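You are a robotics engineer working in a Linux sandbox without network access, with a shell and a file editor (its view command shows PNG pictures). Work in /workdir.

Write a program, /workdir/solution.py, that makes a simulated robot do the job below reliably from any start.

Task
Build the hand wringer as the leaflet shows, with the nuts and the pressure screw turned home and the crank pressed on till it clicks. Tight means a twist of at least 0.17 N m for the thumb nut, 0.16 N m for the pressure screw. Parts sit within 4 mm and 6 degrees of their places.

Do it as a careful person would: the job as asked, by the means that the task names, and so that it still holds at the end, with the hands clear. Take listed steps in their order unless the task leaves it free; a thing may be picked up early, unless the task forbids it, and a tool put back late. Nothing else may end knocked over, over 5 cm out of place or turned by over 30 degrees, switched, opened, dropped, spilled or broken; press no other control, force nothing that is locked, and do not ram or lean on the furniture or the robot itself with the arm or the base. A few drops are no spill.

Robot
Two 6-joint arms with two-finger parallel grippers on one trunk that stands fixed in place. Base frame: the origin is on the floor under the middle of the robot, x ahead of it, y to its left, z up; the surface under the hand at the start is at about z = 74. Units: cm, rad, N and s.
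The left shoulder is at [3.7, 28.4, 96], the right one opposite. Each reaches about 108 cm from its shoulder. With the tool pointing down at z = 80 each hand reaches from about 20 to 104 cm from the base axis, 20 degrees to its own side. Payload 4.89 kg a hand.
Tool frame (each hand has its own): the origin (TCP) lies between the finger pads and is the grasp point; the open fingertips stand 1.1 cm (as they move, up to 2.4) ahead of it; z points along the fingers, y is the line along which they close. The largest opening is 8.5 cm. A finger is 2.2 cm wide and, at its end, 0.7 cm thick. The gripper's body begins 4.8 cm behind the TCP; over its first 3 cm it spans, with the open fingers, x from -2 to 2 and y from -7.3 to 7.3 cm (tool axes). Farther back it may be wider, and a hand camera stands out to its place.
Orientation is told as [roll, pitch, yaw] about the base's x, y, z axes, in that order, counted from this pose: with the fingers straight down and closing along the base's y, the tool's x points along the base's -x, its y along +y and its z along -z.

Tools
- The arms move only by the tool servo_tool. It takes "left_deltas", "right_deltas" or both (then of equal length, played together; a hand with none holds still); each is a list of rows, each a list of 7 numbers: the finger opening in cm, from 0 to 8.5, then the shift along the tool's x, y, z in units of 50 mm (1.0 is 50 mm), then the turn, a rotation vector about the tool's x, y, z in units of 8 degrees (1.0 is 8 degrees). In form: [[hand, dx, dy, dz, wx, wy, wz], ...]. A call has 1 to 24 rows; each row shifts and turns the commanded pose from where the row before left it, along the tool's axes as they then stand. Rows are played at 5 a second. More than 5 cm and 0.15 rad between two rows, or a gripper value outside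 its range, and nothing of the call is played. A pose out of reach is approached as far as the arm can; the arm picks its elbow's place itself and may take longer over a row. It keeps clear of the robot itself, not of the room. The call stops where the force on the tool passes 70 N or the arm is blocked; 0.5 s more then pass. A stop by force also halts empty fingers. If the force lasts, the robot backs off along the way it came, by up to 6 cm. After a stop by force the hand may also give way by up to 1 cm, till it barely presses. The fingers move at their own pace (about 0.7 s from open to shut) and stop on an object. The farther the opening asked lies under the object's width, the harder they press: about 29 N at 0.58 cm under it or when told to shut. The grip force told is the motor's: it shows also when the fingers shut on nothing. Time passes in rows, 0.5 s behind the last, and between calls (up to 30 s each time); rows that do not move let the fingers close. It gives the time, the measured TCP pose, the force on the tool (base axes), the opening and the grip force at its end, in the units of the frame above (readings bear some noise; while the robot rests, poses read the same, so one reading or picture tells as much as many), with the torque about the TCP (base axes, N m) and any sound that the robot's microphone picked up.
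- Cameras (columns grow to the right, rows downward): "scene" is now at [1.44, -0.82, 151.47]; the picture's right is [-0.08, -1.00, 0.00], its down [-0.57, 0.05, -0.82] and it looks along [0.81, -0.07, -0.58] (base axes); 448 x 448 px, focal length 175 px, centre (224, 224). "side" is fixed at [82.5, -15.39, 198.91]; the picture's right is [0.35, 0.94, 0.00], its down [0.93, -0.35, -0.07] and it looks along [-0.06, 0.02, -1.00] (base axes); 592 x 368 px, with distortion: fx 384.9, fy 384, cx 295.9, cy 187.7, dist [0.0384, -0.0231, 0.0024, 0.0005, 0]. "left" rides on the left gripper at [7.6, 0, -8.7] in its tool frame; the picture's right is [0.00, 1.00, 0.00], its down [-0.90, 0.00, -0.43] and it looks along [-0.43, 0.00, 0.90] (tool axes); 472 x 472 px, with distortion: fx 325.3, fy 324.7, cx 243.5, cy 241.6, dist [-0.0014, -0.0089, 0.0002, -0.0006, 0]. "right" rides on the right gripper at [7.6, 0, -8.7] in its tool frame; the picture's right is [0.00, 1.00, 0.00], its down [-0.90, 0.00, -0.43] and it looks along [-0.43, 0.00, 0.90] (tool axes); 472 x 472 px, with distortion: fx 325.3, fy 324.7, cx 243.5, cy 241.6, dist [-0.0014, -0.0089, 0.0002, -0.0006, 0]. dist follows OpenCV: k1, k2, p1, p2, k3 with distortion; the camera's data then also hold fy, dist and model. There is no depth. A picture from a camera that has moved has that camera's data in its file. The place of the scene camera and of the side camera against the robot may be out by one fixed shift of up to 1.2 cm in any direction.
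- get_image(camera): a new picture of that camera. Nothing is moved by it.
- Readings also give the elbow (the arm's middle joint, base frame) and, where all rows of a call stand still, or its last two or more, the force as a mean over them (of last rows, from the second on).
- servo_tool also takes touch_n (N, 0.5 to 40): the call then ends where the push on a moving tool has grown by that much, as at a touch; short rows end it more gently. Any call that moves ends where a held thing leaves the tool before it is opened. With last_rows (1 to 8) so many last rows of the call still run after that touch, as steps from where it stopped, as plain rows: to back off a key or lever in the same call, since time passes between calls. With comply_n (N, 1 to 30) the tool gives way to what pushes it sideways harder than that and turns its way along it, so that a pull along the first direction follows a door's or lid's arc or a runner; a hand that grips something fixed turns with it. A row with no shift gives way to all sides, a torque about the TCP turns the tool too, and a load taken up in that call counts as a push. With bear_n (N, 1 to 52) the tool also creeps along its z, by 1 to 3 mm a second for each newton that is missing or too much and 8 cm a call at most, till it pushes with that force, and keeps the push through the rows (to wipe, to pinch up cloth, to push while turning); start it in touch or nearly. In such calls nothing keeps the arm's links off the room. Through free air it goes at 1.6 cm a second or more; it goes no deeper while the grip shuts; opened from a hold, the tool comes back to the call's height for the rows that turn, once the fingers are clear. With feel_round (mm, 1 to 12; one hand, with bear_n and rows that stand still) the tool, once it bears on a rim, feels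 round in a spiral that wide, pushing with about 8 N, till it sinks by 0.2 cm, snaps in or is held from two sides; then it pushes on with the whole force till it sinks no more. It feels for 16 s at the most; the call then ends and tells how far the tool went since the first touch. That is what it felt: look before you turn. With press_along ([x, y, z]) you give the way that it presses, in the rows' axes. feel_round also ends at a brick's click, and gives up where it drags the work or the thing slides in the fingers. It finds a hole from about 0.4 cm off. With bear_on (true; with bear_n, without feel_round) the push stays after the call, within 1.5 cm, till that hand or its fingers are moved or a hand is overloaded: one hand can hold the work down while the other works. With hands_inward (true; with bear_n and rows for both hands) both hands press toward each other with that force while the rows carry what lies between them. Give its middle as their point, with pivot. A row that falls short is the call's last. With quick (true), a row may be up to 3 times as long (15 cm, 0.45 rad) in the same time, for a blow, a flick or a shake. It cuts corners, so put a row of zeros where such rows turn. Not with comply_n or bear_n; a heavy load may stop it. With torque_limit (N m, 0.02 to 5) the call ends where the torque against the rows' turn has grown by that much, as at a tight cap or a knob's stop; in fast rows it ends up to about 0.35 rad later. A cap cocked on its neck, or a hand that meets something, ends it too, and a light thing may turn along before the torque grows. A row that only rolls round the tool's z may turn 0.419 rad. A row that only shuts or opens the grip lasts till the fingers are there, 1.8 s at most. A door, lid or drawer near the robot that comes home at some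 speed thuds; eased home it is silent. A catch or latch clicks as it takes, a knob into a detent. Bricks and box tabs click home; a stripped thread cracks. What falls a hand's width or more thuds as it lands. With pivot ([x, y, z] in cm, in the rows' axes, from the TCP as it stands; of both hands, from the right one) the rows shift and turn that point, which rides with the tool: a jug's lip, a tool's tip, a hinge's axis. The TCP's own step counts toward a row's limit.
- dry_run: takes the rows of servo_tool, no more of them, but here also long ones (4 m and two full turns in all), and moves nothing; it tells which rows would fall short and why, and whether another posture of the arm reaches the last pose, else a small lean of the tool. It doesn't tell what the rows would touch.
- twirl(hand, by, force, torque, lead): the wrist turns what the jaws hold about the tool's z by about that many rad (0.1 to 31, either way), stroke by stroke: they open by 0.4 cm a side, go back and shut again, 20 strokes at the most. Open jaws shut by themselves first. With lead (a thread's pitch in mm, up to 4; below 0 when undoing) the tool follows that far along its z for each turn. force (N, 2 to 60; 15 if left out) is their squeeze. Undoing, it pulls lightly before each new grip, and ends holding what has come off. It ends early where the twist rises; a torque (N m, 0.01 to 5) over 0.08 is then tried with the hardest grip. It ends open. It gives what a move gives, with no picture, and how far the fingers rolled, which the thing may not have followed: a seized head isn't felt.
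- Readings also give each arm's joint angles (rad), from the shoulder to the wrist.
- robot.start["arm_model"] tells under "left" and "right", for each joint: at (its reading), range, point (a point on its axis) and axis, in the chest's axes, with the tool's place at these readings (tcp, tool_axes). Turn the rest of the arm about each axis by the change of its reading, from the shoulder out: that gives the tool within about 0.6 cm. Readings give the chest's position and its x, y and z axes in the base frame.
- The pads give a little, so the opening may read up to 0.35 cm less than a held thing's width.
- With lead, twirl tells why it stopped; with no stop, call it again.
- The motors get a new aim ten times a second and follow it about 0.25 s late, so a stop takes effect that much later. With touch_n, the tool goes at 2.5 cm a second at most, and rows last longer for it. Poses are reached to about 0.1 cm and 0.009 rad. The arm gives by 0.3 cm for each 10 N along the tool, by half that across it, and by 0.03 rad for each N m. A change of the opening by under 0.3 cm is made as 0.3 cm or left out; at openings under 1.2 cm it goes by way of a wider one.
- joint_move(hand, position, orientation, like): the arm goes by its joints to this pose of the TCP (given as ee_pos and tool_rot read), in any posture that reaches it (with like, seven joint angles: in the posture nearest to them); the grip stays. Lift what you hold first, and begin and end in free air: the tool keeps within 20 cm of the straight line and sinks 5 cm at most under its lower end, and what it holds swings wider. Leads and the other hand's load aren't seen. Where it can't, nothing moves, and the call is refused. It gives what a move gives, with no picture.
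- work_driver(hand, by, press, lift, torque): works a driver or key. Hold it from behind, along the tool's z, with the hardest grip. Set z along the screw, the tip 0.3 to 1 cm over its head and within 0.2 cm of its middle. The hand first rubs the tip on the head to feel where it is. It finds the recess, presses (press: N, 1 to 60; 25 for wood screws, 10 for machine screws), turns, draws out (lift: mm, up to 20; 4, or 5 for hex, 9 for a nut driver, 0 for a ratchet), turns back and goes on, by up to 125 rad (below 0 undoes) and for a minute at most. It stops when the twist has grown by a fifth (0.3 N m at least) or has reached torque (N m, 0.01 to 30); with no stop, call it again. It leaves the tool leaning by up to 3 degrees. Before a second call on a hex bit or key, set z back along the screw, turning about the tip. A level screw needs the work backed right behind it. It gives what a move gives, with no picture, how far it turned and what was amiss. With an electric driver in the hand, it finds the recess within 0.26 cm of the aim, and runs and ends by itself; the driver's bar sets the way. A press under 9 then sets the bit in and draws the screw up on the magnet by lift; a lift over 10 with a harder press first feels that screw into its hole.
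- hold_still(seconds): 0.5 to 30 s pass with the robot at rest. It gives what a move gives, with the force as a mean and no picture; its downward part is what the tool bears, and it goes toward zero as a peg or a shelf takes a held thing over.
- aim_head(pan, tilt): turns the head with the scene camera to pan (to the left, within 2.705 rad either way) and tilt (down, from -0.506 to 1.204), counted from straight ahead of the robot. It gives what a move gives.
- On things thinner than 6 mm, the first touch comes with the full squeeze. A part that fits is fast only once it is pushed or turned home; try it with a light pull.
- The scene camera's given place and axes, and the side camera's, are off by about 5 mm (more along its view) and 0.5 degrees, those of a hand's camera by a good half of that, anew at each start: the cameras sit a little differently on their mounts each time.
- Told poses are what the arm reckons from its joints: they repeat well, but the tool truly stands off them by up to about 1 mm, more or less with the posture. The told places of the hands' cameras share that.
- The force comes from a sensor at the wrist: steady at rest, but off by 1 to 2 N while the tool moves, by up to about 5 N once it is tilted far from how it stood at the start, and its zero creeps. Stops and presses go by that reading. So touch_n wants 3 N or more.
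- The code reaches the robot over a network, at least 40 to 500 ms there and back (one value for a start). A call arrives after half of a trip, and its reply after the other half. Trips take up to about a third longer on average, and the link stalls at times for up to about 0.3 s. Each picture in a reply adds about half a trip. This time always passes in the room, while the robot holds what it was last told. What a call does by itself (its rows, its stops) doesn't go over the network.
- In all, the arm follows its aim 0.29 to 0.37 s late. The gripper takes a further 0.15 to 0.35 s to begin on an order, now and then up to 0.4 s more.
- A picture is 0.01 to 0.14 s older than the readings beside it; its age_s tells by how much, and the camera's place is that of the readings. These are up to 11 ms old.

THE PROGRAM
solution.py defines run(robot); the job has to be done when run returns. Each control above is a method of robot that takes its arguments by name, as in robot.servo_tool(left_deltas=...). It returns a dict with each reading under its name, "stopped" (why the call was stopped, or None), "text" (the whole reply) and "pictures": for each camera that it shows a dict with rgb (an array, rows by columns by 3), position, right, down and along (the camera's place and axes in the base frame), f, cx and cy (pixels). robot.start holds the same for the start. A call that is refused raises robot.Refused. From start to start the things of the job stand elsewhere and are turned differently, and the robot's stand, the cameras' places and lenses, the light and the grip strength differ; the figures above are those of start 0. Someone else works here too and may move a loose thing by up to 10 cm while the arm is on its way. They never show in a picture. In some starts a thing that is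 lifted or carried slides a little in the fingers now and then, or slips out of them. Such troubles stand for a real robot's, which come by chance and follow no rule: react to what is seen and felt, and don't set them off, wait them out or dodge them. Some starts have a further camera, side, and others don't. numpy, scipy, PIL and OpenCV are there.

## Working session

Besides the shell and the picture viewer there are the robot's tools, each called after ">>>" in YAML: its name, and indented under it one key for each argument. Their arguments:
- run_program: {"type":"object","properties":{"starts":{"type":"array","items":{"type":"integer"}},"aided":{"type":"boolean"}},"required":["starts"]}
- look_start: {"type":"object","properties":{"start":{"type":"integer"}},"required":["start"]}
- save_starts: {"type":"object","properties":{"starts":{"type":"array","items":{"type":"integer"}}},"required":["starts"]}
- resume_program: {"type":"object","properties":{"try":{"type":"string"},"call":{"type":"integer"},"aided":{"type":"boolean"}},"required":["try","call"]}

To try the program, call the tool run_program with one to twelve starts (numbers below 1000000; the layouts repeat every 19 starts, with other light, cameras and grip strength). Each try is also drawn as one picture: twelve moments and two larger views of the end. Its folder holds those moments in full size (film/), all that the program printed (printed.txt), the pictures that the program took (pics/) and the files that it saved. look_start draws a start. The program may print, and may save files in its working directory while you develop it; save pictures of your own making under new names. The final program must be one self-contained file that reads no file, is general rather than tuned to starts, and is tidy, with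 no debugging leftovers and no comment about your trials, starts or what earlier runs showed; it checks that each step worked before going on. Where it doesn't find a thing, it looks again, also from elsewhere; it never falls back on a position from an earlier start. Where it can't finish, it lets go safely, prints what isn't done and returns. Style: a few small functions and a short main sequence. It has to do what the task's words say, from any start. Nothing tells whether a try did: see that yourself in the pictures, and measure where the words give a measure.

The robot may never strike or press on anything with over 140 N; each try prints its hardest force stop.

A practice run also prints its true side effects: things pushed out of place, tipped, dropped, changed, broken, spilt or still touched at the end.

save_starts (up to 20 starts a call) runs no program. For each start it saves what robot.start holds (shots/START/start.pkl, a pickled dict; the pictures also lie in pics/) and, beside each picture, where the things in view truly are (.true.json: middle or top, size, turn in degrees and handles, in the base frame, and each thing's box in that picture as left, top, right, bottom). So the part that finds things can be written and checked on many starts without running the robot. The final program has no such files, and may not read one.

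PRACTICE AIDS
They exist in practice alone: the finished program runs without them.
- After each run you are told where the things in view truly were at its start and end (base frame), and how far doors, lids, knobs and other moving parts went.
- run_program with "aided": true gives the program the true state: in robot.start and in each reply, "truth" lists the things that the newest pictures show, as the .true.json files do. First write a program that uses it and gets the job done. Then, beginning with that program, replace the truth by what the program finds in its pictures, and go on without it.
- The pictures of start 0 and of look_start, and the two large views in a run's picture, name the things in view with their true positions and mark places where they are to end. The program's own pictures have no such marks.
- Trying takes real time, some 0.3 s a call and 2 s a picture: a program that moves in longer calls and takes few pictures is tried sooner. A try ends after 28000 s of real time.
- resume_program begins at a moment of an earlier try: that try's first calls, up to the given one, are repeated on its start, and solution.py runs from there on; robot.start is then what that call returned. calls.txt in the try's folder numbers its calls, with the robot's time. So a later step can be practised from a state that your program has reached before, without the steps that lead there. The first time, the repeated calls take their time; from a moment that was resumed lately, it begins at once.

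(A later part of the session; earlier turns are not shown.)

```bash
cd /workdir && wc -l src/*.py && cat src/a_geometry.py src/b_parts.py
```

```text
  175 src/a_geometry.py
  194 src/b_parts.py
  179 src/c_vision.py
  276 src/d_arms.py
  264 src/e_search.py
  295 src/f_handling.py
   98 src/g_frame.py
  259 src/h_steps.py
   56 src/i_main.py
 1796 total
import contextlib
import functools
import itertools

import cv2
import numpy as np
from scipy.spatial import ConvexHull
from scipy.spatial.transform import Rotation

X, Y, Z = np.eye(3)
PI = np.pi


# ---------------------------------------------------------------- poses (4 x 4 matrices, cm and rad)

def pose(place=(0, 0, 0), turn=(0, 0, 0)):
    """The pose with this place and this rotation vector."""
    T = np.eye(4)
    T[:3, :3] = cv2.Rodrigues(np.array(turn, float))[0]
    T[:3, 3] = place
    return T


def shift(x=0.0, y=0.0, z=0.0):
    return pose((x, y, z))


def spin(axis, angle):
    return pose(turn=angle * axis)


def inv(T):
    out = np.eye(4)
    out[:3, :3] = T[:3, :3].T
    out[:3, 3] = -T[:3, :3].T @ T[:3, 3]
    return out


def apply(T, points):
    return np.asarray(points, float) @ T[:3, :3].T + T[:3, 3]


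def turn_of(T):
    return Rotation.from_matrix(T[:3, :3]).as_rotvec()


def yaw_of(T):
    return np.arctan2(T[1, 0], T[0, 0])


def wrap(angle, period=2 * PI):
    return (angle + period / 2) % period - period / 2


def unit(v):
    return v / np.maximum(np.linalg.norm(v, axis=-1, keepdims=True), 1e-12)


def gap(A, B):
    """The distance and the angle between two poses."""
    return np.linalg.norm(A[:3, 3] - B[:3, 3]), np.linalg.norm(turn_of(inv(A) @ B))


# ---------------------------------------------------------------- shapes

def box(xs, ys, zs):
    return np.array(list(itertools.product(xs, ys, zs)), float)


def prism(axis, span, outline):
    """An outline in the two other axes, drawn out along an axis (0, 1 or 2)."""
    return np.array([np.insert(np.array(p, float), axis, s) for s in span for p in outline])


def lathe(axis, profile, centre=(0, 0), sides=24):
    """A round piece about an axis from (radius, height) pairs."""
    a = np.arange(sides) * 2 * PI / sides
    circle = np.c_[np.cos(a), np.sin(a)]
    return np.vstack([prism(axis, [h], r * circle + centre) for r, h in profile])


def mirrored(pieces, *axes):
    for axis in axes:
        pieces = pieces + [p * (1 - 2 * np.eye(3)[axis]) for p in pieces]
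    return pieces


class Shape:
    """A rigid thing: convex pieces, flat rings drawn on them (holes, rims) and points along all edges."""

    def __init__(self, pieces, rings=(), step=0.25):
        self.corners = np.vstack(list(pieces) + list(rings))
        self.low, self.high = self.corners.min(0), self.corners.max(0)
        self.centre = (self.low + self.high) / 2
        self.radius = np.linalg.norm(self.corners - self.centre, axis=1).max()
        self.planes, edges, first = [], [], 0
        for piece in pieces:
            hull = ConvexHull(piece)
            self.planes.append(np.unique(hull.equations.round(5), axis=0))
            for f, g in ((f, g) for f, near in enumerate(hull.neighbors) for g in near if f < g):
                n, m = hull.equations[[f, g], :3]
                if n @ m < 0.9995:
                    edges.append((*(np.intersect1d(*hull.simplices[[f, g]]) + first), n, m, n @ m < 0.9, False))
            first += len(piece)
        for ring in rings:
            n = unit(np.cross(ring[1] - ring[0], ring[2] - ring[0]))
            edges += [(first + k, first + (k + 1) % len(ring), n, -n, True, True) for k in range(len(ring))]
            first += len(ring)
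        self.all_planes, self.firsts = np.vstack(self.planes), np.cumsum([0, *map(len, self.planes[:-1])])
        self.sample_edges(*map(np.array, zip(*edges)), step)
        inner = np.random.default_rng(0).uniform(self.low, self.high, (1000, 3))
        self.inner = inner[self.depth(inner) > 0.05][:60]
        probes = np.vstack([self.corners, self.points, self.inner[:20]])
        self.probes = probes[np.unique(np.round(probes / 0.5), axis=0, return_index=True)[1]]

    def sample_edges(self, i, j, n, m, sharp, drawn, step):
        run = self.corners[j] - self.corners[i]
        length = np.linalg.norm(run, axis=1)
        count = np.ceil(length / step).astype(int)
        e = np.repeat(np.arange(len(i)), count)
        t = np.concatenate([(np.arange(c) + 0.5) / c for c in count])
        points, along = self.corners[i[e]] + t[:, None] * run[e], unit(run)[e]
        side = np.cross(along, n[e])
        angles = np.arange(16) * PI / 8 + 0.1
        filled = sum(self.depth(points + 0.02 * (np.cos(a) * n[e] + np.sin(a) * side)) > 0 for a in angles)
        own = np.arccos(np.clip(np.sum(n[e] * m[e], 1), -1, 1)) < 0.46
        keep = drawn[e] | ((filled < 15) & ((filled != 8) | own))
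        e = e[keep]
        self.points, self.along, self.faces = points[keep], along[keep], np.array([n[e], m[e]])
        self.sharp, self.drawn, self.length = sharp[e], drawn[e], (length / count)[e]
        self.ends, self.t = (i[e], j[e]), t[keep]  # dev

    def resting(self, turn):
        """The pose of the shape, turned by a rotation vector, lying on the plane z = 0 with its middle over the origin."""
        T = pose(turn=turn)
        return shift(*-apply(T, self.centre)[:2], -apply(T, self.corners)[:, 2].min()) @ T

    def depth(self, points):
        """How far points lie inside (below zero: about how far outside)."""
        outside = self.all_planes[:, :3] @ points.T + self.all_planes[:, 3:]
        return -np.maximum.reduceat(outside, self.firsts).min(0)

    def distance(self, points, within):
        """About how far the nearest of the points is from the shape, if that is less than `within`."""
        near = np.all((points > self.low - within) & (points < self.high + within), axis=1)
        return min(within, -self.depth(points[near]).max()) if near.any() else within

    def hides(self, eye, points, slack=0.04):
        """Which points are hidden from the eye by this shape (all in its own axes)."""
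        rays = points - eye
        reach = np.linalg.norm(rays, axis=1)
        rays = rays / reach[:, None]
        hidden = np.zeros(len(points), bool)
        near = np.flatnonzero(np.linalg.norm(np.cross(rays, self.centre - eye), axis=1) < self.radius)
        for p in self.planes if len(near) else ():
            slope = rays[near] @ p[:, :3].T
            t = -(p[:, :3] @ eye + p[:, 3] + slack) / np.where(np.abs(slope) < 1e-9, 1e-9, slope)
            enter, leave = np.where(slope < 0, t, 0).max(1), np.where(slope >= 0, t, 1e9).min(1)
            hidden[near] |= enter < np.minimum(leave, reach[near])
        return hidden

    def facing(self, eye):
        """The edge points that would show from the eye if nothing stood in the way."""
        a, b = np.sum(self.faces * (eye - self.points), axis=2) > 0
        return np.flatnonzero((a != b) | (self.sharp & a))


def clearance(these, those, within=3.0):
    """The least distance between two lists of (shape, pose), if that is less than `within`."""
    for (a, A), (b, B) in itertools.product(these, those):
        between = inv(B) @ A
        if np.linalg.norm(apply(between, a.centre) - b.centre) < a.radius + b.radius + within:
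            within = b.distance(apply(between, a.probes), within)
            within = a.distance(apply(inv(between), b.probes), within)
    return within


# ---------------------------------------------------------------- the shapes of the parts and of the hand
# A part's axes are the frame's once it is fitted: x toward the crank, y to the back, z up.

def ring(axis, radius, height, centre=(0, 0)):
    return lathe(axis, [(radius, height)], centre)


def frame_shape():
    post = np.vstack([box((10.2, 12.2), (1.55, 3.35), (1.45, 18.78)), box((10.4, 12.0), (1.75, 3.15), (19.18,))])
    stud = lathe(2, [(0.29, 19.18), (0.29, 21.8)], (11.2, 2.45), 12)
    bracket = prism(0, (10.6, 11.8), [(3.35, 8.25), (8.3, 8.25), (8.3, 7.47), (3.35, 4.2)])
    gusset = prism(0, (10.6, 11.8), [(3.35, 1.45), (6.57, 1.45), (3.35, 6.9)])
    pin = lathe(2, [(0.33, 8.25), (0.33, 9.46)], (11.2, 6.2), 12)
    sill = box((10.2, 12.2), (-1.55, 1.55), (1.45, 6.9))
    side_rib = prism(0, (-6.05, 6.05), [(2.9, 1.45), (3.29, 1.45), (3.29, 2.07)])
    end_rib = prism(1, (-1.78, 1.78), [(8.6, 1.45), (9.24, 1.45), (9.24, 2.07)])
    base = [box((-13.5, 13.5), (-7, 7), (0.42, 1.45)), box((-8, 8), (-2, 2), (0, 0.42))]
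    return Shape(base + mirrored([post, stud, bracket, gusset, pin], 0, 1)
                 + mirrored([sill, end_rib], 0) + mirrored([side_rib], 1))


def bearing_shape(height, groove_over, groove_under):
    low, high = 0.6 * groove_under, height - 0.6 * groove_over
    cheek = [(1.5, 0), (1.5, height), (0.63 + 0.3 * groove_over, height), (0.63, high + 0.17 * groove_over),
             (0.63, low - 0.2 * groove_under), (0.63 + 0.3 * groove_under, 0)]
    return Shape([box((-1.46, 1.46), (-0.63, 0.63), (low, high))] + mirrored([prism(0, (-1.46, 1.46), cheek)], 1)
                 + mirrored([box((1.05, 1.46), (1.5, 2.1), (0, height))], 0, 1), step=0.15)


def pan_shape():
    def rim(a, b, r, z):
        turns = [(k * PI / 2 + t, k) for k in range(4) for t in np.linspace(0, PI / 2, 5)]
        return np.array([((a - r) * (1, -1, -1, 1)[k] + r * np.cos(t), (b - r) * (1, 1, -1, -1)[k] + r * np.sin(t), z)
                         for t, k in turns])
    return Shape([np.vstack([rim(8.5, 2.8, 0.55, 1.8), rim(8.38, 2.69, 0.55, 0)])], [rim(8.22, 2.52, 0.35, 1.8)])


def roller_shape(crank_end):
    return Shape([lathe(0, [(1.75, -8), (1.9, -7.85), (1.9, 7.85), (1.75, 8)]), lathe(0, [(0.83, -9.6), (0.83, 9.6)]),
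                  lathe(0, [(0.55, -13.1), (0.55, crank_end)])])


def leaflet_shape():
    card = prism(0, (-21.1, 21.1), [(-9.4, 0), (-7.4, 0), (6.0, 27.5)])
    return Shape([card, box((-21.1, 21.1), (-9.3, 9.6), (0, 0.1))], step=0.5)


def cradle_shape():
    return Shape([box((-7, 7), (-6.3, 6.3), (0, 0.8))] + mirrored([box((5, 6.6), (-6.3, 6.3), (0, 2.6))], 0), step=0.5)


def spring_shape():
    back = [(0, 2.6), (2.2, 2.6), (5.0, 2.27), (7.46, 1.68), (9.6, 1.0), (13.13, 1.0)]
    leaf = [prism(1, (-1.3, 1.3), [a, b, (b[0], b[1] - 0.48), (a[0], a[1] - 0.48)]) for a, b in zip(back, back[1:])]
    hook = prism(1, (-1.3, 1.3), [(13.13, 1.0), (13.38, 0.7), (13.38, 0), (13.15, 0), (13.1, 0.52)])
    return Shape(mirrored(leaf + [hook], 0) + [lathe(2, [(0.3, 2.6), (0.3, 3.2)], sides=12)])


def bridge_shape():
    arm = prism(1, (-1.4, 1.4), [(0, 0), (0, 1.85), (9.8, 1.2), (9.8, 0)])
    return Shape(mirrored([box((9.8, 12.6), (-3.6, 3.6), (0, 1.2)), arm], 0) + [lathe(2, [(1.8, 0), (1.8, 2.0)])],
                 mirrored([ring(2, 0.44, 1.2, (11.2, 2.45))], 0, 1) + [ring(2, 0.69, 2.0)])


def board_shape():
    return Shape([box((-12.4, 12.4), (-2.2, 2.2), (0, 1.1))], mirrored([ring(2, 0.57, 1.1, (11.2, 0))], 0))


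def nut_shape():
    return Shape([lathe(2, [(1.22, 0.4), (1.22, 1.5)]), lathe(2, [(0.97, 0), (0.97, 0.4)])], [ring(2, 0.3, 1.5)], 0.15)


def screw_shape():
    bar = np.vstack([box((-x, x), (-y, y), (5.21 - z, 5.21 + z))
                     for x, y, z in ((2.5, 0.16, 0.5), (2.26, 0.4, 0.5), (2.26, 0.16, 0.74))])
    return Shape([bar, lathe(2, [(0.88, 4.02), (0.88, 5.78)]),
                  lathe(2, [(0.28, 0), (0.43, 0.25), (0.43, 4.02)], sides=16)], step=0.15)


def crank_shape():
    handle = lathe(0, [(0.85, 0.5), (1.09, 1.45), (1.09, 4.65), (0.64, 5.5)], (0, -6))
    return Shape([lathe(0, [(1.05, -1.7), (1.05, 0.5)]), box((-0.5, 0.5), (-0.6, 0.6), (-6, 0)),
                  lathe(0, [(0.89, -0.5), (0.89, 0.5)], (0, -6)), handle], [ring(0, 0.77, -1.7)], 0.15)


def knuckle(opening):
    """The y and z of a finger's knuckle in the tool's axes."""
    out = opening / 2 - 0.57
    return 1.32 + out, np.sqrt(5.749 ** 2 - out ** 2) - 7.75


def fingertip(opening):
    """How far the fingertips stand ahead of the TCP."""
    return knuckle(opening)[1] + 4.45


@functools.lru_cache(maxsize=None)
def hand_shape(opening, camera=True):
    y, z = knuckle(opening)
    pad = box((-1.1, 1.1), (opening / 2, opening / 2 + 0.8), (z + 0.7, z + 4.45))
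    finger = prism(0, (-1.35, 1.35), [(y - 0.6, z - 0.5), (y - 0.55, z + 0.7), (y, z + 3.2), (y + 0.55, z + 3.0),
                                      (y + 2.4, z - 0.3), (y + 2.3, z - 1.2)])
    links = prism(0, (-1.95, 1.95), [(0.7, -7.8), (y - 0.6, z + 0.2), (y, z + 0.6), (y + 0.6, z + 0.2),
                                     (y + 2.4, z - 0.6), (6.8, -6.4), (6.8, -9.2), (3, -9.2)])
    body = [box((-3, 3), (-3.9, 3.9), (-9, -6.4)), lathe(2, [(5.7, -14.5), (5.7, -8.2)], sides=12),
            lathe(2, [(4.3, -20), (4.3, -14.5)], sides=8)]
    return Shape(mirrored([pad, finger, links], 1) + body + camera * [box((3, 9.6), (-2.2, 2.2), (-12.5, -7.7))],
                 step=0.5)


def pads_shape(opening):
    """Just those edges of the two pads that the hand's camera sees sharply."""
    y, z = opening / 2, knuckle(opening)[1] + 0.7
    pads = Shape(mirrored([box((-1.1, 1.1), (y + 0.15, y + 0.66), (z, z + 3.41)),
                           box((-1.1, 1.1), (y, y + 0.15), (z, z + 3.76))], 1), step=0.1)
    side, ahead = np.abs(pads.points[:, 1]) - y, pads.points[:, 2] - z
    strip = (side > 0.14) & (pads.points[:, 0] > 1.09) & (ahead < 3.42)
    far_edge = (side < 0.01) & (pads.points[:, 0] < -1.09) & (ahead > 0.1) & (ahead < 3.1)
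    tip = (side < 0.01) & (np.abs(pads.points[:, 0]) < 0.55) & (ahead > 3.7)
    pads.length = pads.length * (strip | far_edge | tip)
    return pads


UPRIGHT, ON_SIDE, ON_END, OVERTURNED = 0 * X, PI / 2 * X, PI / 2 * Y, PI * X


class Kind:
    """A kind of thing.

    `colour` is how it looks on a table top of the colour WOOD. `rests` are the ways it may lie; it is laid out in
    one of the first `usual` of them, raised by `lift`. `pinches` are the ways to hold it, the best first, each as a
    point, the line along which the pads close, and the width there. `alike` are the turns after which it fits its
    seat as before.
    """

    def __init__(self, name, shape, count, colour, pinches=(), alike=(), rests=(UPRIGHT,), usual=1, lift=0.0):
        self.name, self.shape, self.count, self.colour = name, shape, count, colour
        self.pinches, self.alike, self.rests = pinches, alike, [shape.resting(turn) for turn in rests]
        self.usual_rests = [shift(z=lift) @ rest for rest in self.rests[:usual]]


def turns(axis, count):
    return [spin(axis, 2 * PI * k / count) for k in range(count)]


def pinches(points, axis, width):
    return [(np.array(point, float), axis, width) for point in points]


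def along(xs, z, width):
    return pinches([(x, 0, z) for x in xs], Y, width)


def all_round(z, width):
    return [(z * Z, turn[:3, 0], width) for turn in turns(Z, 12)[:6]]


def bearing(name, colour, height, grooves, grip_at):
    return Kind(name, bearing_shape(height, *grooves), 2, colour,
                pinches([(0, 0, grip_at)], X, 2.92) + pinches([(0, 0, height / 2)], Y, 4.2), HALF_TURNS,
                (UPRIGHT, ON_SIDE, ON_END, OVERTURNED))


WOOD, BASE_TOP = (225, 170, 110), 1.45
HALF_TURNS, ANY_TURN, ROLLS = turns(Z, 2), turns(Z, 12), [spin(X, 0.2 * k) for k in range(-3, 4)]
ANY_WAY = UPRIGHT, ON_SIDE, OVERTURNED
FRAME = Kind("frame", frame_shape(), 1, (74, 97, 75), pinches(box((-11.2, 11.2), (-6.4, 6.4), (7.5,)), X, 1.2))
LEAFLET = Kind("leaflet", leaflet_shape(), 1, (196, 177, 151))
STAND = Kind("screw stand", Shape([lathe(2, [(2.4, 0), (2.4, 2.38)])], [ring(2, 0.61, 2.38)]), 1, (193, 142, 91))
CRADLE = Kind("roller cradle", cradle_shape(), 1, WOOD)
PAN = Kind("drip pan", pan_shape(), 1, (231, 214, 191), along((0, -2, 2, -6, 6), 1.65, 5.55), HALF_TURNS, ANY_WAY)
BRONZE = bearing("bronze bearing", (185, 134, 48), 1.8, (True, False), 1.2)
MIDDLE = bearing("middle bearing", (219, 173, 118), 3.8, (True, True), 2.8)
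TOP = bearing("top bearing", (90, 80, 72), 2.2, (False, True), 1.8)
DRIVE_ROLLER = Kind("drive roller", roller_shape(15.6), 1, (171, 161, 150), along((0.3, -0.7, 1.3), -0.3, 3.8), ROLLS,
                    lift=0.77)
TOP_ROLLER = Kind("top roller", roller_shape(13.1), 1, (245, 224, 190), along((0, -1, 1), -0.3, 3.8),
                  [a @ b for a in HALF_TURNS for b in ROLLS], lift=0.77)
SPRING = Kind("leaf spring", spring_shape(), 1, (74, 68, 67), along((0,), 2.0, 2.6), HALF_TURNS, ANY_WAY)
CUP = Kind("thrust cup", Shape([lathe(2, [(1.19, 0), (1.19, 1.38)])], step=0.15), 1, (198, 150, 60),
           all_round(1.05, 2.38), ANY_TURN, ANY_WAY)
BRIDGE = Kind("bridge", bridge_shape(), 1, (102, 130, 102), along((0,), 1.1, 3.6), HALF_TURNS, ANY_WAY)
NUT = Kind("thumb nut", nut_shape(), 4, (209, 191, 175), all_round(1.1, 2.44), ANY_TURN, ANY_WAY)
SCREW = Kind("pressure screw", screw_shape(), 1, (82, 72, 64),
             pinches([(0, 0, 2.6)], X, 0.9) + pinches([(0, 0, 5.4)], Y, 1.76) + pinches([(0, 0, 2.0)], X, 0.9)
             + pinches([(-2.1, 0, 5.21), (2.1, 0, 5.21)], Z, 1.48), ANY_TURN, (ON_SIDE, UPRIGHT), 2)
BOARD = Kind("feed board", board_shape(), 2, (252, 212, 156), along((0, -3, 3, -9, 9), 0.95, 4.4), HALF_TURNS)
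CRANK = Kind("crank", crank_shape(), 1, (164, 146, 100), pinches([(0, 0, -3.3), (0, 0, -2.6)], X, 1.0),
             [spin(X, 0.2 * k) for k in range(-8, 9)], (ON_SIDE, -ON_SIDE), 2)
CRANK_HANDLE = np.array([3.6, 0, -6]), Y, 2.18
BRASS = BRONZE, CUP
PARTS = [PAN, BRONZE, DRIVE_ROLLER, MIDDLE, TOP_ROLLER, TOP, SPRING, CUP, BRIDGE, NUT, SCREW, BOARD, CRANK]
```

```bash
cd /workdir && cat src/c_vision.py
```

```text
# ---------------------------------------------------------------- pictures and edge fitting

def camera_pose(picture):
    T = shift(*picture["position"])
    T[:3, :3] = Rotation.from_matrix(np.array([picture[k] for k in ("right", "down", "along")]).T).as_matrix()
    return T


class View:
    """A picture, the pose of its camera, and the shapes of the hand that took it."""

    def __init__(self, picture, camera, blockers=()):
        self.rgb = picture["rgb"].astype(np.float32)
        smooth = cv2.GaussianBlur(self.rgb, (0, 0), 0.6)
        self.slopes = [cv2.Scharr(smooth, -1, *d) / 32 for d in ((1, 0), (0, 1))]
        self.focal = np.array([picture["f"], picture.get("fy", picture["f"])])
        self.middle = np.array([picture["cx"], picture["cy"]])
        self.dist = np.array(picture.get("dist", np.zeros(5)), float)
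        self.pose, self.blockers = camera, list(blockers)

    def project(self, points):
        k1, k2, p1, p2, k3 = self.dist
        points = apply(inv(self.pose), points)
        depth = np.maximum(points[..., 2], 1e-3)
        x, y = np.clip(points[..., 0] / depth, -2, 2), np.clip(points[..., 1] / depth, -2, 2)
        r = x * x + y * y
        u = x * k + 2 * p1 * x * y + p2 * (r + 2 * x * x)
        v = y * k + 2 * p2 * x * y + p1 * (r + 2 * y * y)
        return np.stack([u, v], -1) * self.focal + self.middle

    def holds(self, uv, border=4):
        return np.all((uv > border) & (uv < np.array(self.rgb.shape[1::-1]) - 1 - border), axis=-1)

    def clear(self, points, others=()):
        """Which points are in the picture and hidden neither by the hand nor by the others."""
        free = self.holds(self.project(points))
        for things, slack in ((self.blockers, -0.05), (others, 0.04)):
            for shape, T in things:
                back = inv(T)
                free[free] = ~shape.hides(apply(back, self.pose[:3, 3]), apply(back, points[free]), slack)
        return free

    def edges(self, shape, T, others=()):
        """The indices of the shape's edge points that show in this picture."""
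        front = shape.facing(apply(inv(T), self.pose[:3, 3]))
        return front[self.clear(apply(T, shape.points[front]), [(shape, T), *others])]

    def profiles(self, uv, normals, steps):
        """At steps along each normal: the colour slope across the edge, and how clear an edge that is (0 to 1)."""
        places = (uv[:, None] + steps[:, None] * normals[:, None]).astype(np.float32)
        gx, gy = (cv2.remap(g, places, None, cv2.INTER_CUBIC) for g in self.slopes)
        nx, ny = normals[:, 0, None, None], normals[:, 1, None, None]
        across = np.linalg.norm(gx * nx + gy * ny, axis=2)
        clearness = np.clip(across - np.linalg.norm(gy * nx - gx * ny, axis=2) - 1.2, 0, None)
        return across, clearness / (clearness + 6)


class Outline:
    """The edges of a shape as one picture should show them."""

    def __init__(self, view, shape, T, seen):
        self.view, self.points = view, apply(T, shape.points[seen])
        self.uv = view.project(self.points)
        run = (view.project(self.points + 0.01 * shape.along[seen] @ T[:3, :3].T) - self.uv) / 0.01
        self.normals, self.lengthwise = unit(run[:, ::-1] * (1, -1)), np.abs(shape.along[seen, 0]) > 0.8
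        self.weights = np.minimum(np.linalg.norm(run, axis=1) * shape.length[seen], 6) / 6

    def levers(self, axes):
        """How far each edge moves in the picture per shift and turn of the shape in these axes."""
        moves = [(self.view.project(self.points + 0.01 * a) - self.uv) / 0.01 for a in axes[:3, :3].T]
        slide = np.stack([np.sum(m * self.normals, 1) for m in moves], 1)
        return np.hstack([slide, np.cross(apply(inv(axes), self.points), slide)])

    def ridges(self, reach):
        """Steps along the normals, the clearness of the edges that peak there, and their exact offsets."""
        steps = np.arange(-reach - 0.5, reach + 0.6, 0.5)
        across, clearness = self.view.profiles(self.uv, self.normals, steps)
        left, mid, right = across[:, :-2], across[:, 1:-1], across[:, 2:]
        fine = np.clip(0.25 * (right - left) / np.maximum(2 * mid - left - right, 1e-6), -0.25, 0.25)
        return clearness[:, 1:-1] * ((mid >= left) & (mid > right)), steps[1:-1] + fine

    def nearest(self, reach):
        """For each point the offset of the likeliest true edge, and that edge's clearness."""
        clearness, offsets = self.ridges(reach)
        best = np.arange(len(offsets)), np.argmax(clearness * np.exp(-0.5 * (offsets / reach) ** 2), axis=1)
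        return offsets[best], clearness[best]


SAMPLES = np.random.default_rng(0).normal(size=(3000, 6))


def rough_steps(outlines, axes, spread, count):
    """The few shifts and turns within the spread that lay the outlines best onto edges."""
    levers = np.vstack([o.levers(axes) for o in outlines])
    weights = np.concatenate([o.weights for o in outlines])
    swing = np.sqrt(np.average(np.square(levers) @ np.square(spread), weights=weights))
    reach = int(np.clip(3 * swing, 4, 40))
    ridges = np.vstack([o.ridges(reach)[0] for o in outlines]).astype(np.float32)
    some = slice(None, None, 1 + len(weights) // 400)
    levers, weights, ridges = levers[some], weights[some] / weights[some].sum(), ridges[some]

    def merits(steps, blur):
        soft = cv2.GaussianBlur(cv2.dilate(ridges, np.ones((1, 1 + 2 * int(blur)))), (0, 1), blur, sigmaY=0.01)
        at = np.clip(np.round(2 * (steps @ levers.T + reach)).astype(int), 0, soft.shape[1] - 1)
        return soft[np.arange(len(soft)), at] @ weights * np.exp(-0.01 * np.sum(np.square(steps / spread), 1))

    steps = 1.2 * SAMPLES * spread
    steps = steps[np.argsort(-merits(steps, max(2.0, 0.4 * swing)))[:4 * count]]
    for scale in 0.3, 0.15, 0.07:
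        tries = steps[:, None] + scale * SAMPLES[:150] * spread
        found = merits(tries.reshape(-1, 6), max(1.5, scale * swing)).reshape(len(steps), -1)
        steps = tries[np.arange(len(steps)), found.argmax(1)]
    chosen = []
    for step in steps[np.argsort(-found.max(1))]:
        if all(np.sqrt(np.square(levers @ (step - other)) @ weights) > 1.2 for other in chosen):
            chosen.append(step)
    return chosen[:count]


class Fit:
    """Moves a shape till its edges lie on those in the pictures.

    `sights` are (view, shape) pairs, `T` is where the shape should be, and `spread` tells how far it may be
    from there, as a shift and a turn in `axes`. Gives `pose`, `evidence` (edge length), `score` (0 to 1) and
    `end_score`, which leaves out the edges that would fit just as well with the thing shifted along its length.
    """

    def __init__(self, sights, T, axes, spread, others=(), tries=3):
        self.start, self.axes, self.spread, self.others = T, axes, np.maximum(spread, 1e-5), others
        self.pose, self.score, self.end_score, self.evidence, self.step = T, 0.0, 0.0, 0.0, np.zeros(6)
        self.sights = self.in_sight(sights, T)
        if not self.sights:
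            return
        steps = rough_steps(self.outlines(self.step), axes, self.spread, tries)
        self.step = max((self.refine(step, (2.5, 2, 1.5)) for step in steps), key=self.merit)
        self.sights = self.in_sight(sights, self.moved(self.step))
        if self.sights:
            self.step = self.refine(self.step, (2, 1.5, 1.5))
            self.pose = self.moved(self.step)
            outlines = self.outlines(self.step)
            (self.score, self.evidence), (share, length) = agreement(outlines), agreement(outlines, 0)
            self.end_score = share if length > 6 else self.score
            self.end_length = length  # dev

    def in_sight(self, sights, T):
        seen = [(view, shape, view.edges(shape, T, self.others)) for view, shape in sights]
        return [(view, shape, edges) for view, shape, edges in seen if np.count_nonzero(shape.length[edges]) >= 12]

    def moved(self, step):
        return self.axes @ pose(step[:3], step[3:]) @ inv(self.axes) @ self.start

    def outlines(self, step):
        return [Outline(view, shape, self.moved(step), seen) for view, shape, seen in self.sights]

    def merit(self, step):
        return agreement(self.outlines(step))[0] * np.exp(-0.01 * np.sum(np.square(step / self.spread)))

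    def refine(self, step, reaches):
        for reach in reaches:
            matrix, pull = np.diag(self.spread ** -2), -step / self.spread ** 2
            for outline in self.outlines(step):
                offsets, clearness = outline.nearest(reach)
                weights = 3 * outline.weights * clearness / (1 + (offsets / (0.4 * reach)) ** 2) ** 2
                levers = outline.levers(self.axes)
                matrix, pull = matrix + levers.T * weights @ levers, pull + levers.T @ (weights * offsets)
            step = step + np.linalg.solve(matrix, pull)
        return step


def agreement(outlines, lengthwise=1):
    """The share of the outlines that lies on clear edges, and their length. Edges along the shape's x may be left out."""
    hits = length = 0.0
    for outline in outlines:
        weights, (offsets, clearness) = outline.weights * np.where(outline.lengthwise, lengthwise, 1), outline.nearest(1.5)
        hits, length = hits + weights @ (clearness * np.exp(-0.5 * (offsets / 0.7) ** 2)), length + weights.sum()
    return hits / max(length, 1e-6), length
```

```bash
cd /workdir && cat src/d_arms.py
```

```text
# ---------------------------------------------------------------- the arms

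DOWN = spin(Y, PI)
FULL_STRETCH, FULL_ROLL = 80.3, 2.95


class Trouble(Exception):
    """A step didn't go as it should. `thing` is the one whose place is in doubt, if any."""

    def __init__(self, what, thing=None):
        super().__init__(what)
        self.thing = thing


def raised(T, height):
    return shift(z=height) @ T


def pointing_down(T):
    return T @ pose(turn=Rotation.align_vectors([-T[2, :3]], [Z])[0].as_rotvec())


def between(A, B, share):
    T = A @ pose(turn=share * turn_of(inv(A) @ B))
    T[:3, 3] += share * (B[:3, 3] - A[:3, 3])
    return T


def line(A, B, step=3.5, swing=0.13):
    """The poses on the straight way from A to B, without A."""
    length, angle = gap(A, B)
    count = int(max(1, np.ceil(length / step), np.ceil(angle / swing)))
    return [between(A, B, k / count) for k in range(1, count + 1)]


class Posture:
    """How an arm stands when its tool is at a pose: `stretch` (shoulder to wrist), `roll` and `joints`."""

    def __init__(self, side, T):
        self.base, wrist = np.array([6.0, 42.0 * side, 96.0]), apply(T, -24.2 * Z)
        out = wrist - self.base
        self.radius = np.hypot(*out[:2])
        self.pan = np.arctan2(out[1], out[0]) + side * np.arcsin(min(1.0, 13.4 / self.radius))
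        across = np.array([-np.sin(self.pan), np.cos(self.pan), 0])
        axis = unit(np.cross(T[:3, 2], across))
        inner = wrist - 10 * axis
        outer = inner + 13.4 * side * across
        self.stretch = np.linalg.norm(outer - self.base)
        self.roll = np.arctan2(T[:3, 1] @ axis, -T[:3, 0] @ axis)
        bend = np.arccos(np.clip((39.2 ** 2 + self.stretch ** 2 - 42.5 ** 2) / (78.4 * self.stretch), -1, 1))
        forearm = apply(spin(across, bend), unit(self.base - outer))
        self.joints = np.array([wrist, (wrist + inner) / 2, inner, (inner + outer) / 2, outer,
                                *(outer + k * forearm for k in (8, 16, 24))])
        self.sound = (self.stretch < FULL_STRETCH and self.radius > 28 and abs(self.roll) < FULL_ROLL
                      and abs(T[:3, 2] @ across) < 0.9)


def strain(hand, T):
    """How awkward a pose is for the arm."""
    posture = Posture(hand.side, T)
    if not posture.sound:
        return np.inf
    return max(0, posture.stretch - 74) / 6 + max(0, abs(posture.roll) - 1.7) + 0.05 * abs(posture.roll)


class Hand:
    """One arm with its gripper and camera. `aim` is the pose last commanded, `hold` that of the held thing in it."""

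    def __init__(self, bench, name):
        self.bench, self.robot, self.name, self.side = bench, bench.robot, name, 1 if name == "left" else -1
        self.aim, self.opening, self.held, self.hold, self.gripped = self.pose, 8.5, None, None, 0.0
        self.told_mount = inv(self.pose) @ camera_pose(self.robot.start["pictures"][name])
        self.mount, self.gain = self.told_mount, 1.0

    def reading(self, what):
        return np.array(self.bench.reply[f"{self.name}_{what}"])

    @property
    def pose(self):
        T = shift(*self.reading("ee_pos"))
        T[:3, :3] = Rotation.from_euler("xyz", self.reading("tool_rot")).as_matrix()
        return T @ DOWN

    @property
    def width(self):
        return round(float(self.reading("opening")), 1)

    def rows(self, poses):
        moves = [inv(A) @ B for A, B in zip([self.aim, *poses], poses)]
        self.aim = poses[-1]
        return [[float(v) for v in (self.opening, *move[:3, 3] / 5, *np.degrees(turn_of(move)) / 8)] for move in moves]

    def play(self, poses, opening=None, **options):
        """Sends the tool through the poses. Gives the reason if it was stopped on the way."""
        self.opening = self.opening if opening is None else float(np.clip(opening, 0, 8.5))
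        return self.bench.play({self: poses}, **options)

    def check_load(self):
        if self.held:
            thing = self.held
            thing.pose = self.pose @ self.hold
            if self.reading("opening") < self.gripped - 0.45:
                self.held = None
                raise Trouble(f"the {thing.kind.name} slipped out of the fingers", thing)

    def move(self, goal, step=3.5, **options):
        return self.play(line(self.aim, goal, step), **options)

    def grip(self, opening):
        """Sets the fingers and gives the opening that they reach."""
        self.play([self.aim] * 3, opening)
        return float(self.reading("opening"))

    def look(self):
        """Lets the arm settle and takes a picture. The view also carries the hand and its pose."""
        self.bench.reply = self.robot.hold_still(seconds=0.5)
        self.aim = self.pose
        self.check_load()
        picture = self.robot.get_image(camera=self.name)["pictures"][self.name]
        tool = camera_pose(picture) @ inv(self.told_mount)
        view = View(picture, tool @ self.mount, [(hand_shape(self.width, False), tool)])
        view.hand, view.tool, view.opening = self, tool, float(self.reading("opening"))
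        log_view(self, view)  # dev
        return view

    def calibrate(self):
        """Finds how the camera truly sits on the hand, from the finger pads at three openings."""
        sights = []
        for opening in 2.5, 5.5, 8.5:
            self.grip(opening)
            view = self.look()
            view.pose, view.blockers = self.mount, []
            sights.append((view, pads_shape(view.opening)))
        fit = Fit(sights, np.eye(4), self.mount, [0.25, 0.25, 0.4, 0.005, 0.005, 0.005], tries=5)
        note("calibrate", self.name, fit.step.round(4), round(fit.score, 2))  # dev
        if fit.score > 0.55:
            self.mount = inv(fit.pose) @ self.mount
        return fit.score > 0.55

    def room(self, T, opening, obstacles, within=3.0):
        """The clearance of the arm, the hand and its load at a pose; below zero where the arm can't go."""
        posture = Posture(self.side, T)
        if not posture.sound:
            return -9.0
        body = [(hand_shape(round(opening, 1)), T)] + ([(self.held.shape, T @ self.hold)] if self.held else [])
        for shape, place in obstacles:
            within = shape.distance(apply(inv(place), posture.joints), within + 6) - 6
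        lowest = min(posture.joints[:, 2].min() - 6, *(apply(P, shape.corners)[:, 2].min() for shape, P in body))
        return min(clearance(body, obstacles, within), 4 * (lowest - self.bench.table))

    def can_pass(self, poses, opening, obstacles, need):
        return all(self.room(T, opening, obstacles, need + 0.1) > need for T in poses)

    def within_reach(self, T):
        """The pose, drawn toward the shoulder as far as the arm needs."""
        for _ in range(40):
            posture = Posture(self.side, T)
            if posture.stretch < FULL_STRETCH - 0.5:
                break
            T = shift(*unit((posture.base - T[:3, 3]) * (1, 1, 0))) @ T
        return T

    def sweep(self, A, B, step):
        """Like a line, but slow downward, and the wrist rolls the way round that its joint allows."""
        first, last = Posture(self.side, A).roll, Posture(self.side, B).roll
        level_a, level_b = A @ spin(Z, -first), B @ spin(Z, -last)
        length, angle = gap(level_a, level_b)
        count = int(np.ceil(max(1, length / step, (A[2, 3] - B[2, 3]) / 1.6, (angle + abs(last - first)) / 0.135)))
        levels = [between(level_a, level_b, k / count) for k in range(1, count + 1)]
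        return [T @ spin(Z, first + k / count * (last - first)) for k, T in enumerate(levels, 1)]

    def route(self, goal, opening):
        """A clear way to the goal that stays as low as it can, or None."""
        obstacles, width = self.bench.obstacles(self.held), self.width if self.held else opening
        ends = [(T, self.room(T, width, obstacles)) for T in (self.aim, goal)]

        def clear(T, margin):
            need = min([margin] + [room - 0.25 + 0.08 * margin * gap(T, end)[0] for end, room in ends])
            return self.room(T, width, obstacles, margin + 0.1) > need

        heights = [0.0, *np.arange(max(self.aim[2, 3], goal[2, 3]), self.bench.table + 50, 4)]
        paces, either = ((2.0, 3.5), (0.5, 1.2)), (False, True)
        for (margin, step), upright, backing, height in itertools.product(paces, either, either, heights):
            first, last = (T @ shift(z=-7 * (backing and room < 3)) for T, room in ends)
            high = [self.within_reach(raised(T, height - T[2, 3])) if height > T[2, 3] else T for T in (first, last)]
            across = [self.within_reach(pointing_down(T)) for T in high if upright]
            stops = [self.aim, first, high[0], *across, high[1], last, goal]
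            legs = [self.sweep(A, B, step) for A, B in zip(stops, stops[1:]) if sum(gap(A, B)) > 1e-4]
            if all(clear(T, margin) for leg in legs for T in leg):
                return [T for leg in legs for T in leg + leg[-1:]] or [goal]
        return None

    def travel(self, goal, opening=None, alone=True):
        """Goes to a pose in free air, round all that is known to stand in the way. The other hand makes room."""
        for other in self.bench.hands:
            if alone and other is not self:
                other.park()
        way = self.route(goal, self.opening if opening is None else opening)
        if way is None:
            raise Trouble(f"the {self.name} hand finds no clear way")
        stopped = self.play(way, opening)
        if stopped or gap(self.pose, goal)[0] > 1.0:
            self.aim = self.pose
            raise Trouble(f"the {self.name} hand was held up on its way ({stopped})")

    def park(self):
        aside = pose((42, 58 * self.side, self.bench.table + 36), 0.3 * self.side * Z) @ DOWN
        if gap(self.aim, aside)[0] > 2:
            self.travel(aside, alone=False)

    def viewpoint(self, eye, target):
        """How far from the wish, and at which pose of the tool, the camera can best look from the eye at the target."""
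        along, roll, obstacles = unit(np.subtract(target, eye)), Posture(self.side, self.aim).roll, self.bench.obstacles()
        camera = shift(*eye)
        camera[:3, :3] = Rotation.align_vectors([along], [Z])[0].as_matrix()
        poses = [self.within_reach(camera @ turn @ inv(self.mount)) for turn in turns(Z, 12)]
        return min(((np.linalg.norm(apply(T, self.mount[:3, 3]) - eye) + strain(self, T)
                     + 0.5 * abs(Posture(self.side, T).roll - roll) + 1e3 * (self.room(T, 8.5, obstacles) < 2), T)
                    for T in poses), key=lambda option: option[0])


class Thing:
    """A thing on the bench. Once it is in the frame, `seat` is its pose in the frame's axes."""

    def __init__(self, kind, T):
        self.kind, self.shape, self.pose, self.seat = kind, kind.shape, T, None


class Bench:
    """The robot's two hands, and what is known of the table and the things on it."""

    def __init__(self, robot):
        self.robot, self.reply, self.table, self.things = robot, robot.start, 74.0, []
        self.frame = self.rim = None
        self.hands = [Hand(self, "left"), Hand(self, "right")]

    def place_of(self, thing):
        return thing.pose if thing.seat is None else self.frame.pose @ thing.seat

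    def loose(self, *kinds):
        return [thing for thing in self.things if thing.kind in kinds and thing.seat is None]

    def part_at(self, kind, seat):
        """The part of this kind that has been put on or over the seat, if any."""
        return next((thing for thing in self.things if thing.kind is kind and thing.seat is not None
                     and np.linalg.norm((thing.seat - seat)[:2, 3]) < 2), None)

    def missing(self, kind):
        return kind.count - sum(thing.kind is kind for thing in self.things)

    def obstacles(self, *but):
        return [(thing.shape, self.place_of(thing)) for thing in self.things if thing not in but]

    def play(self, ways, **options):
        """Sends one hand or both through their poses. Gives the reason if they were stopped on the way."""
        for k in range(0, max(map(len, ways.values())), 24):
            rows = {hand.name + "_deltas": hand.rows(poses[k:k + 24]) for hand, poses in ways.items()}
            self.reply = self.robot.servo_tool(**rows, **options)
            for hand in ways:
                hand.aim = hand.pose if self.reply["stopped"] else hand.aim
                log(hand, len(rows[hand.name + "_deltas"]), options)  # dev
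                hand.check_load()
            if self.reply["stopped"]:
                return self.reply["stopped"]
        return None

    def look_from(self, eye, target):
        """A picture from about that place, by the free hand that gets there best."""
        options = [(*hand.viewpoint(eye, target), hand) for hand in self.hands if not hand.held]
        cost, T, hand = min(options, key=lambda o: o[0] + 0.02 * gap(o[1], o[2].aim)[0] - 2 * (o[2].side * eye[1] > 0))
        if cost > 1e3:
            raise Trouble("no hand can get a look from there")
        hand.travel(T, 8.5)
        return hand.look()
```

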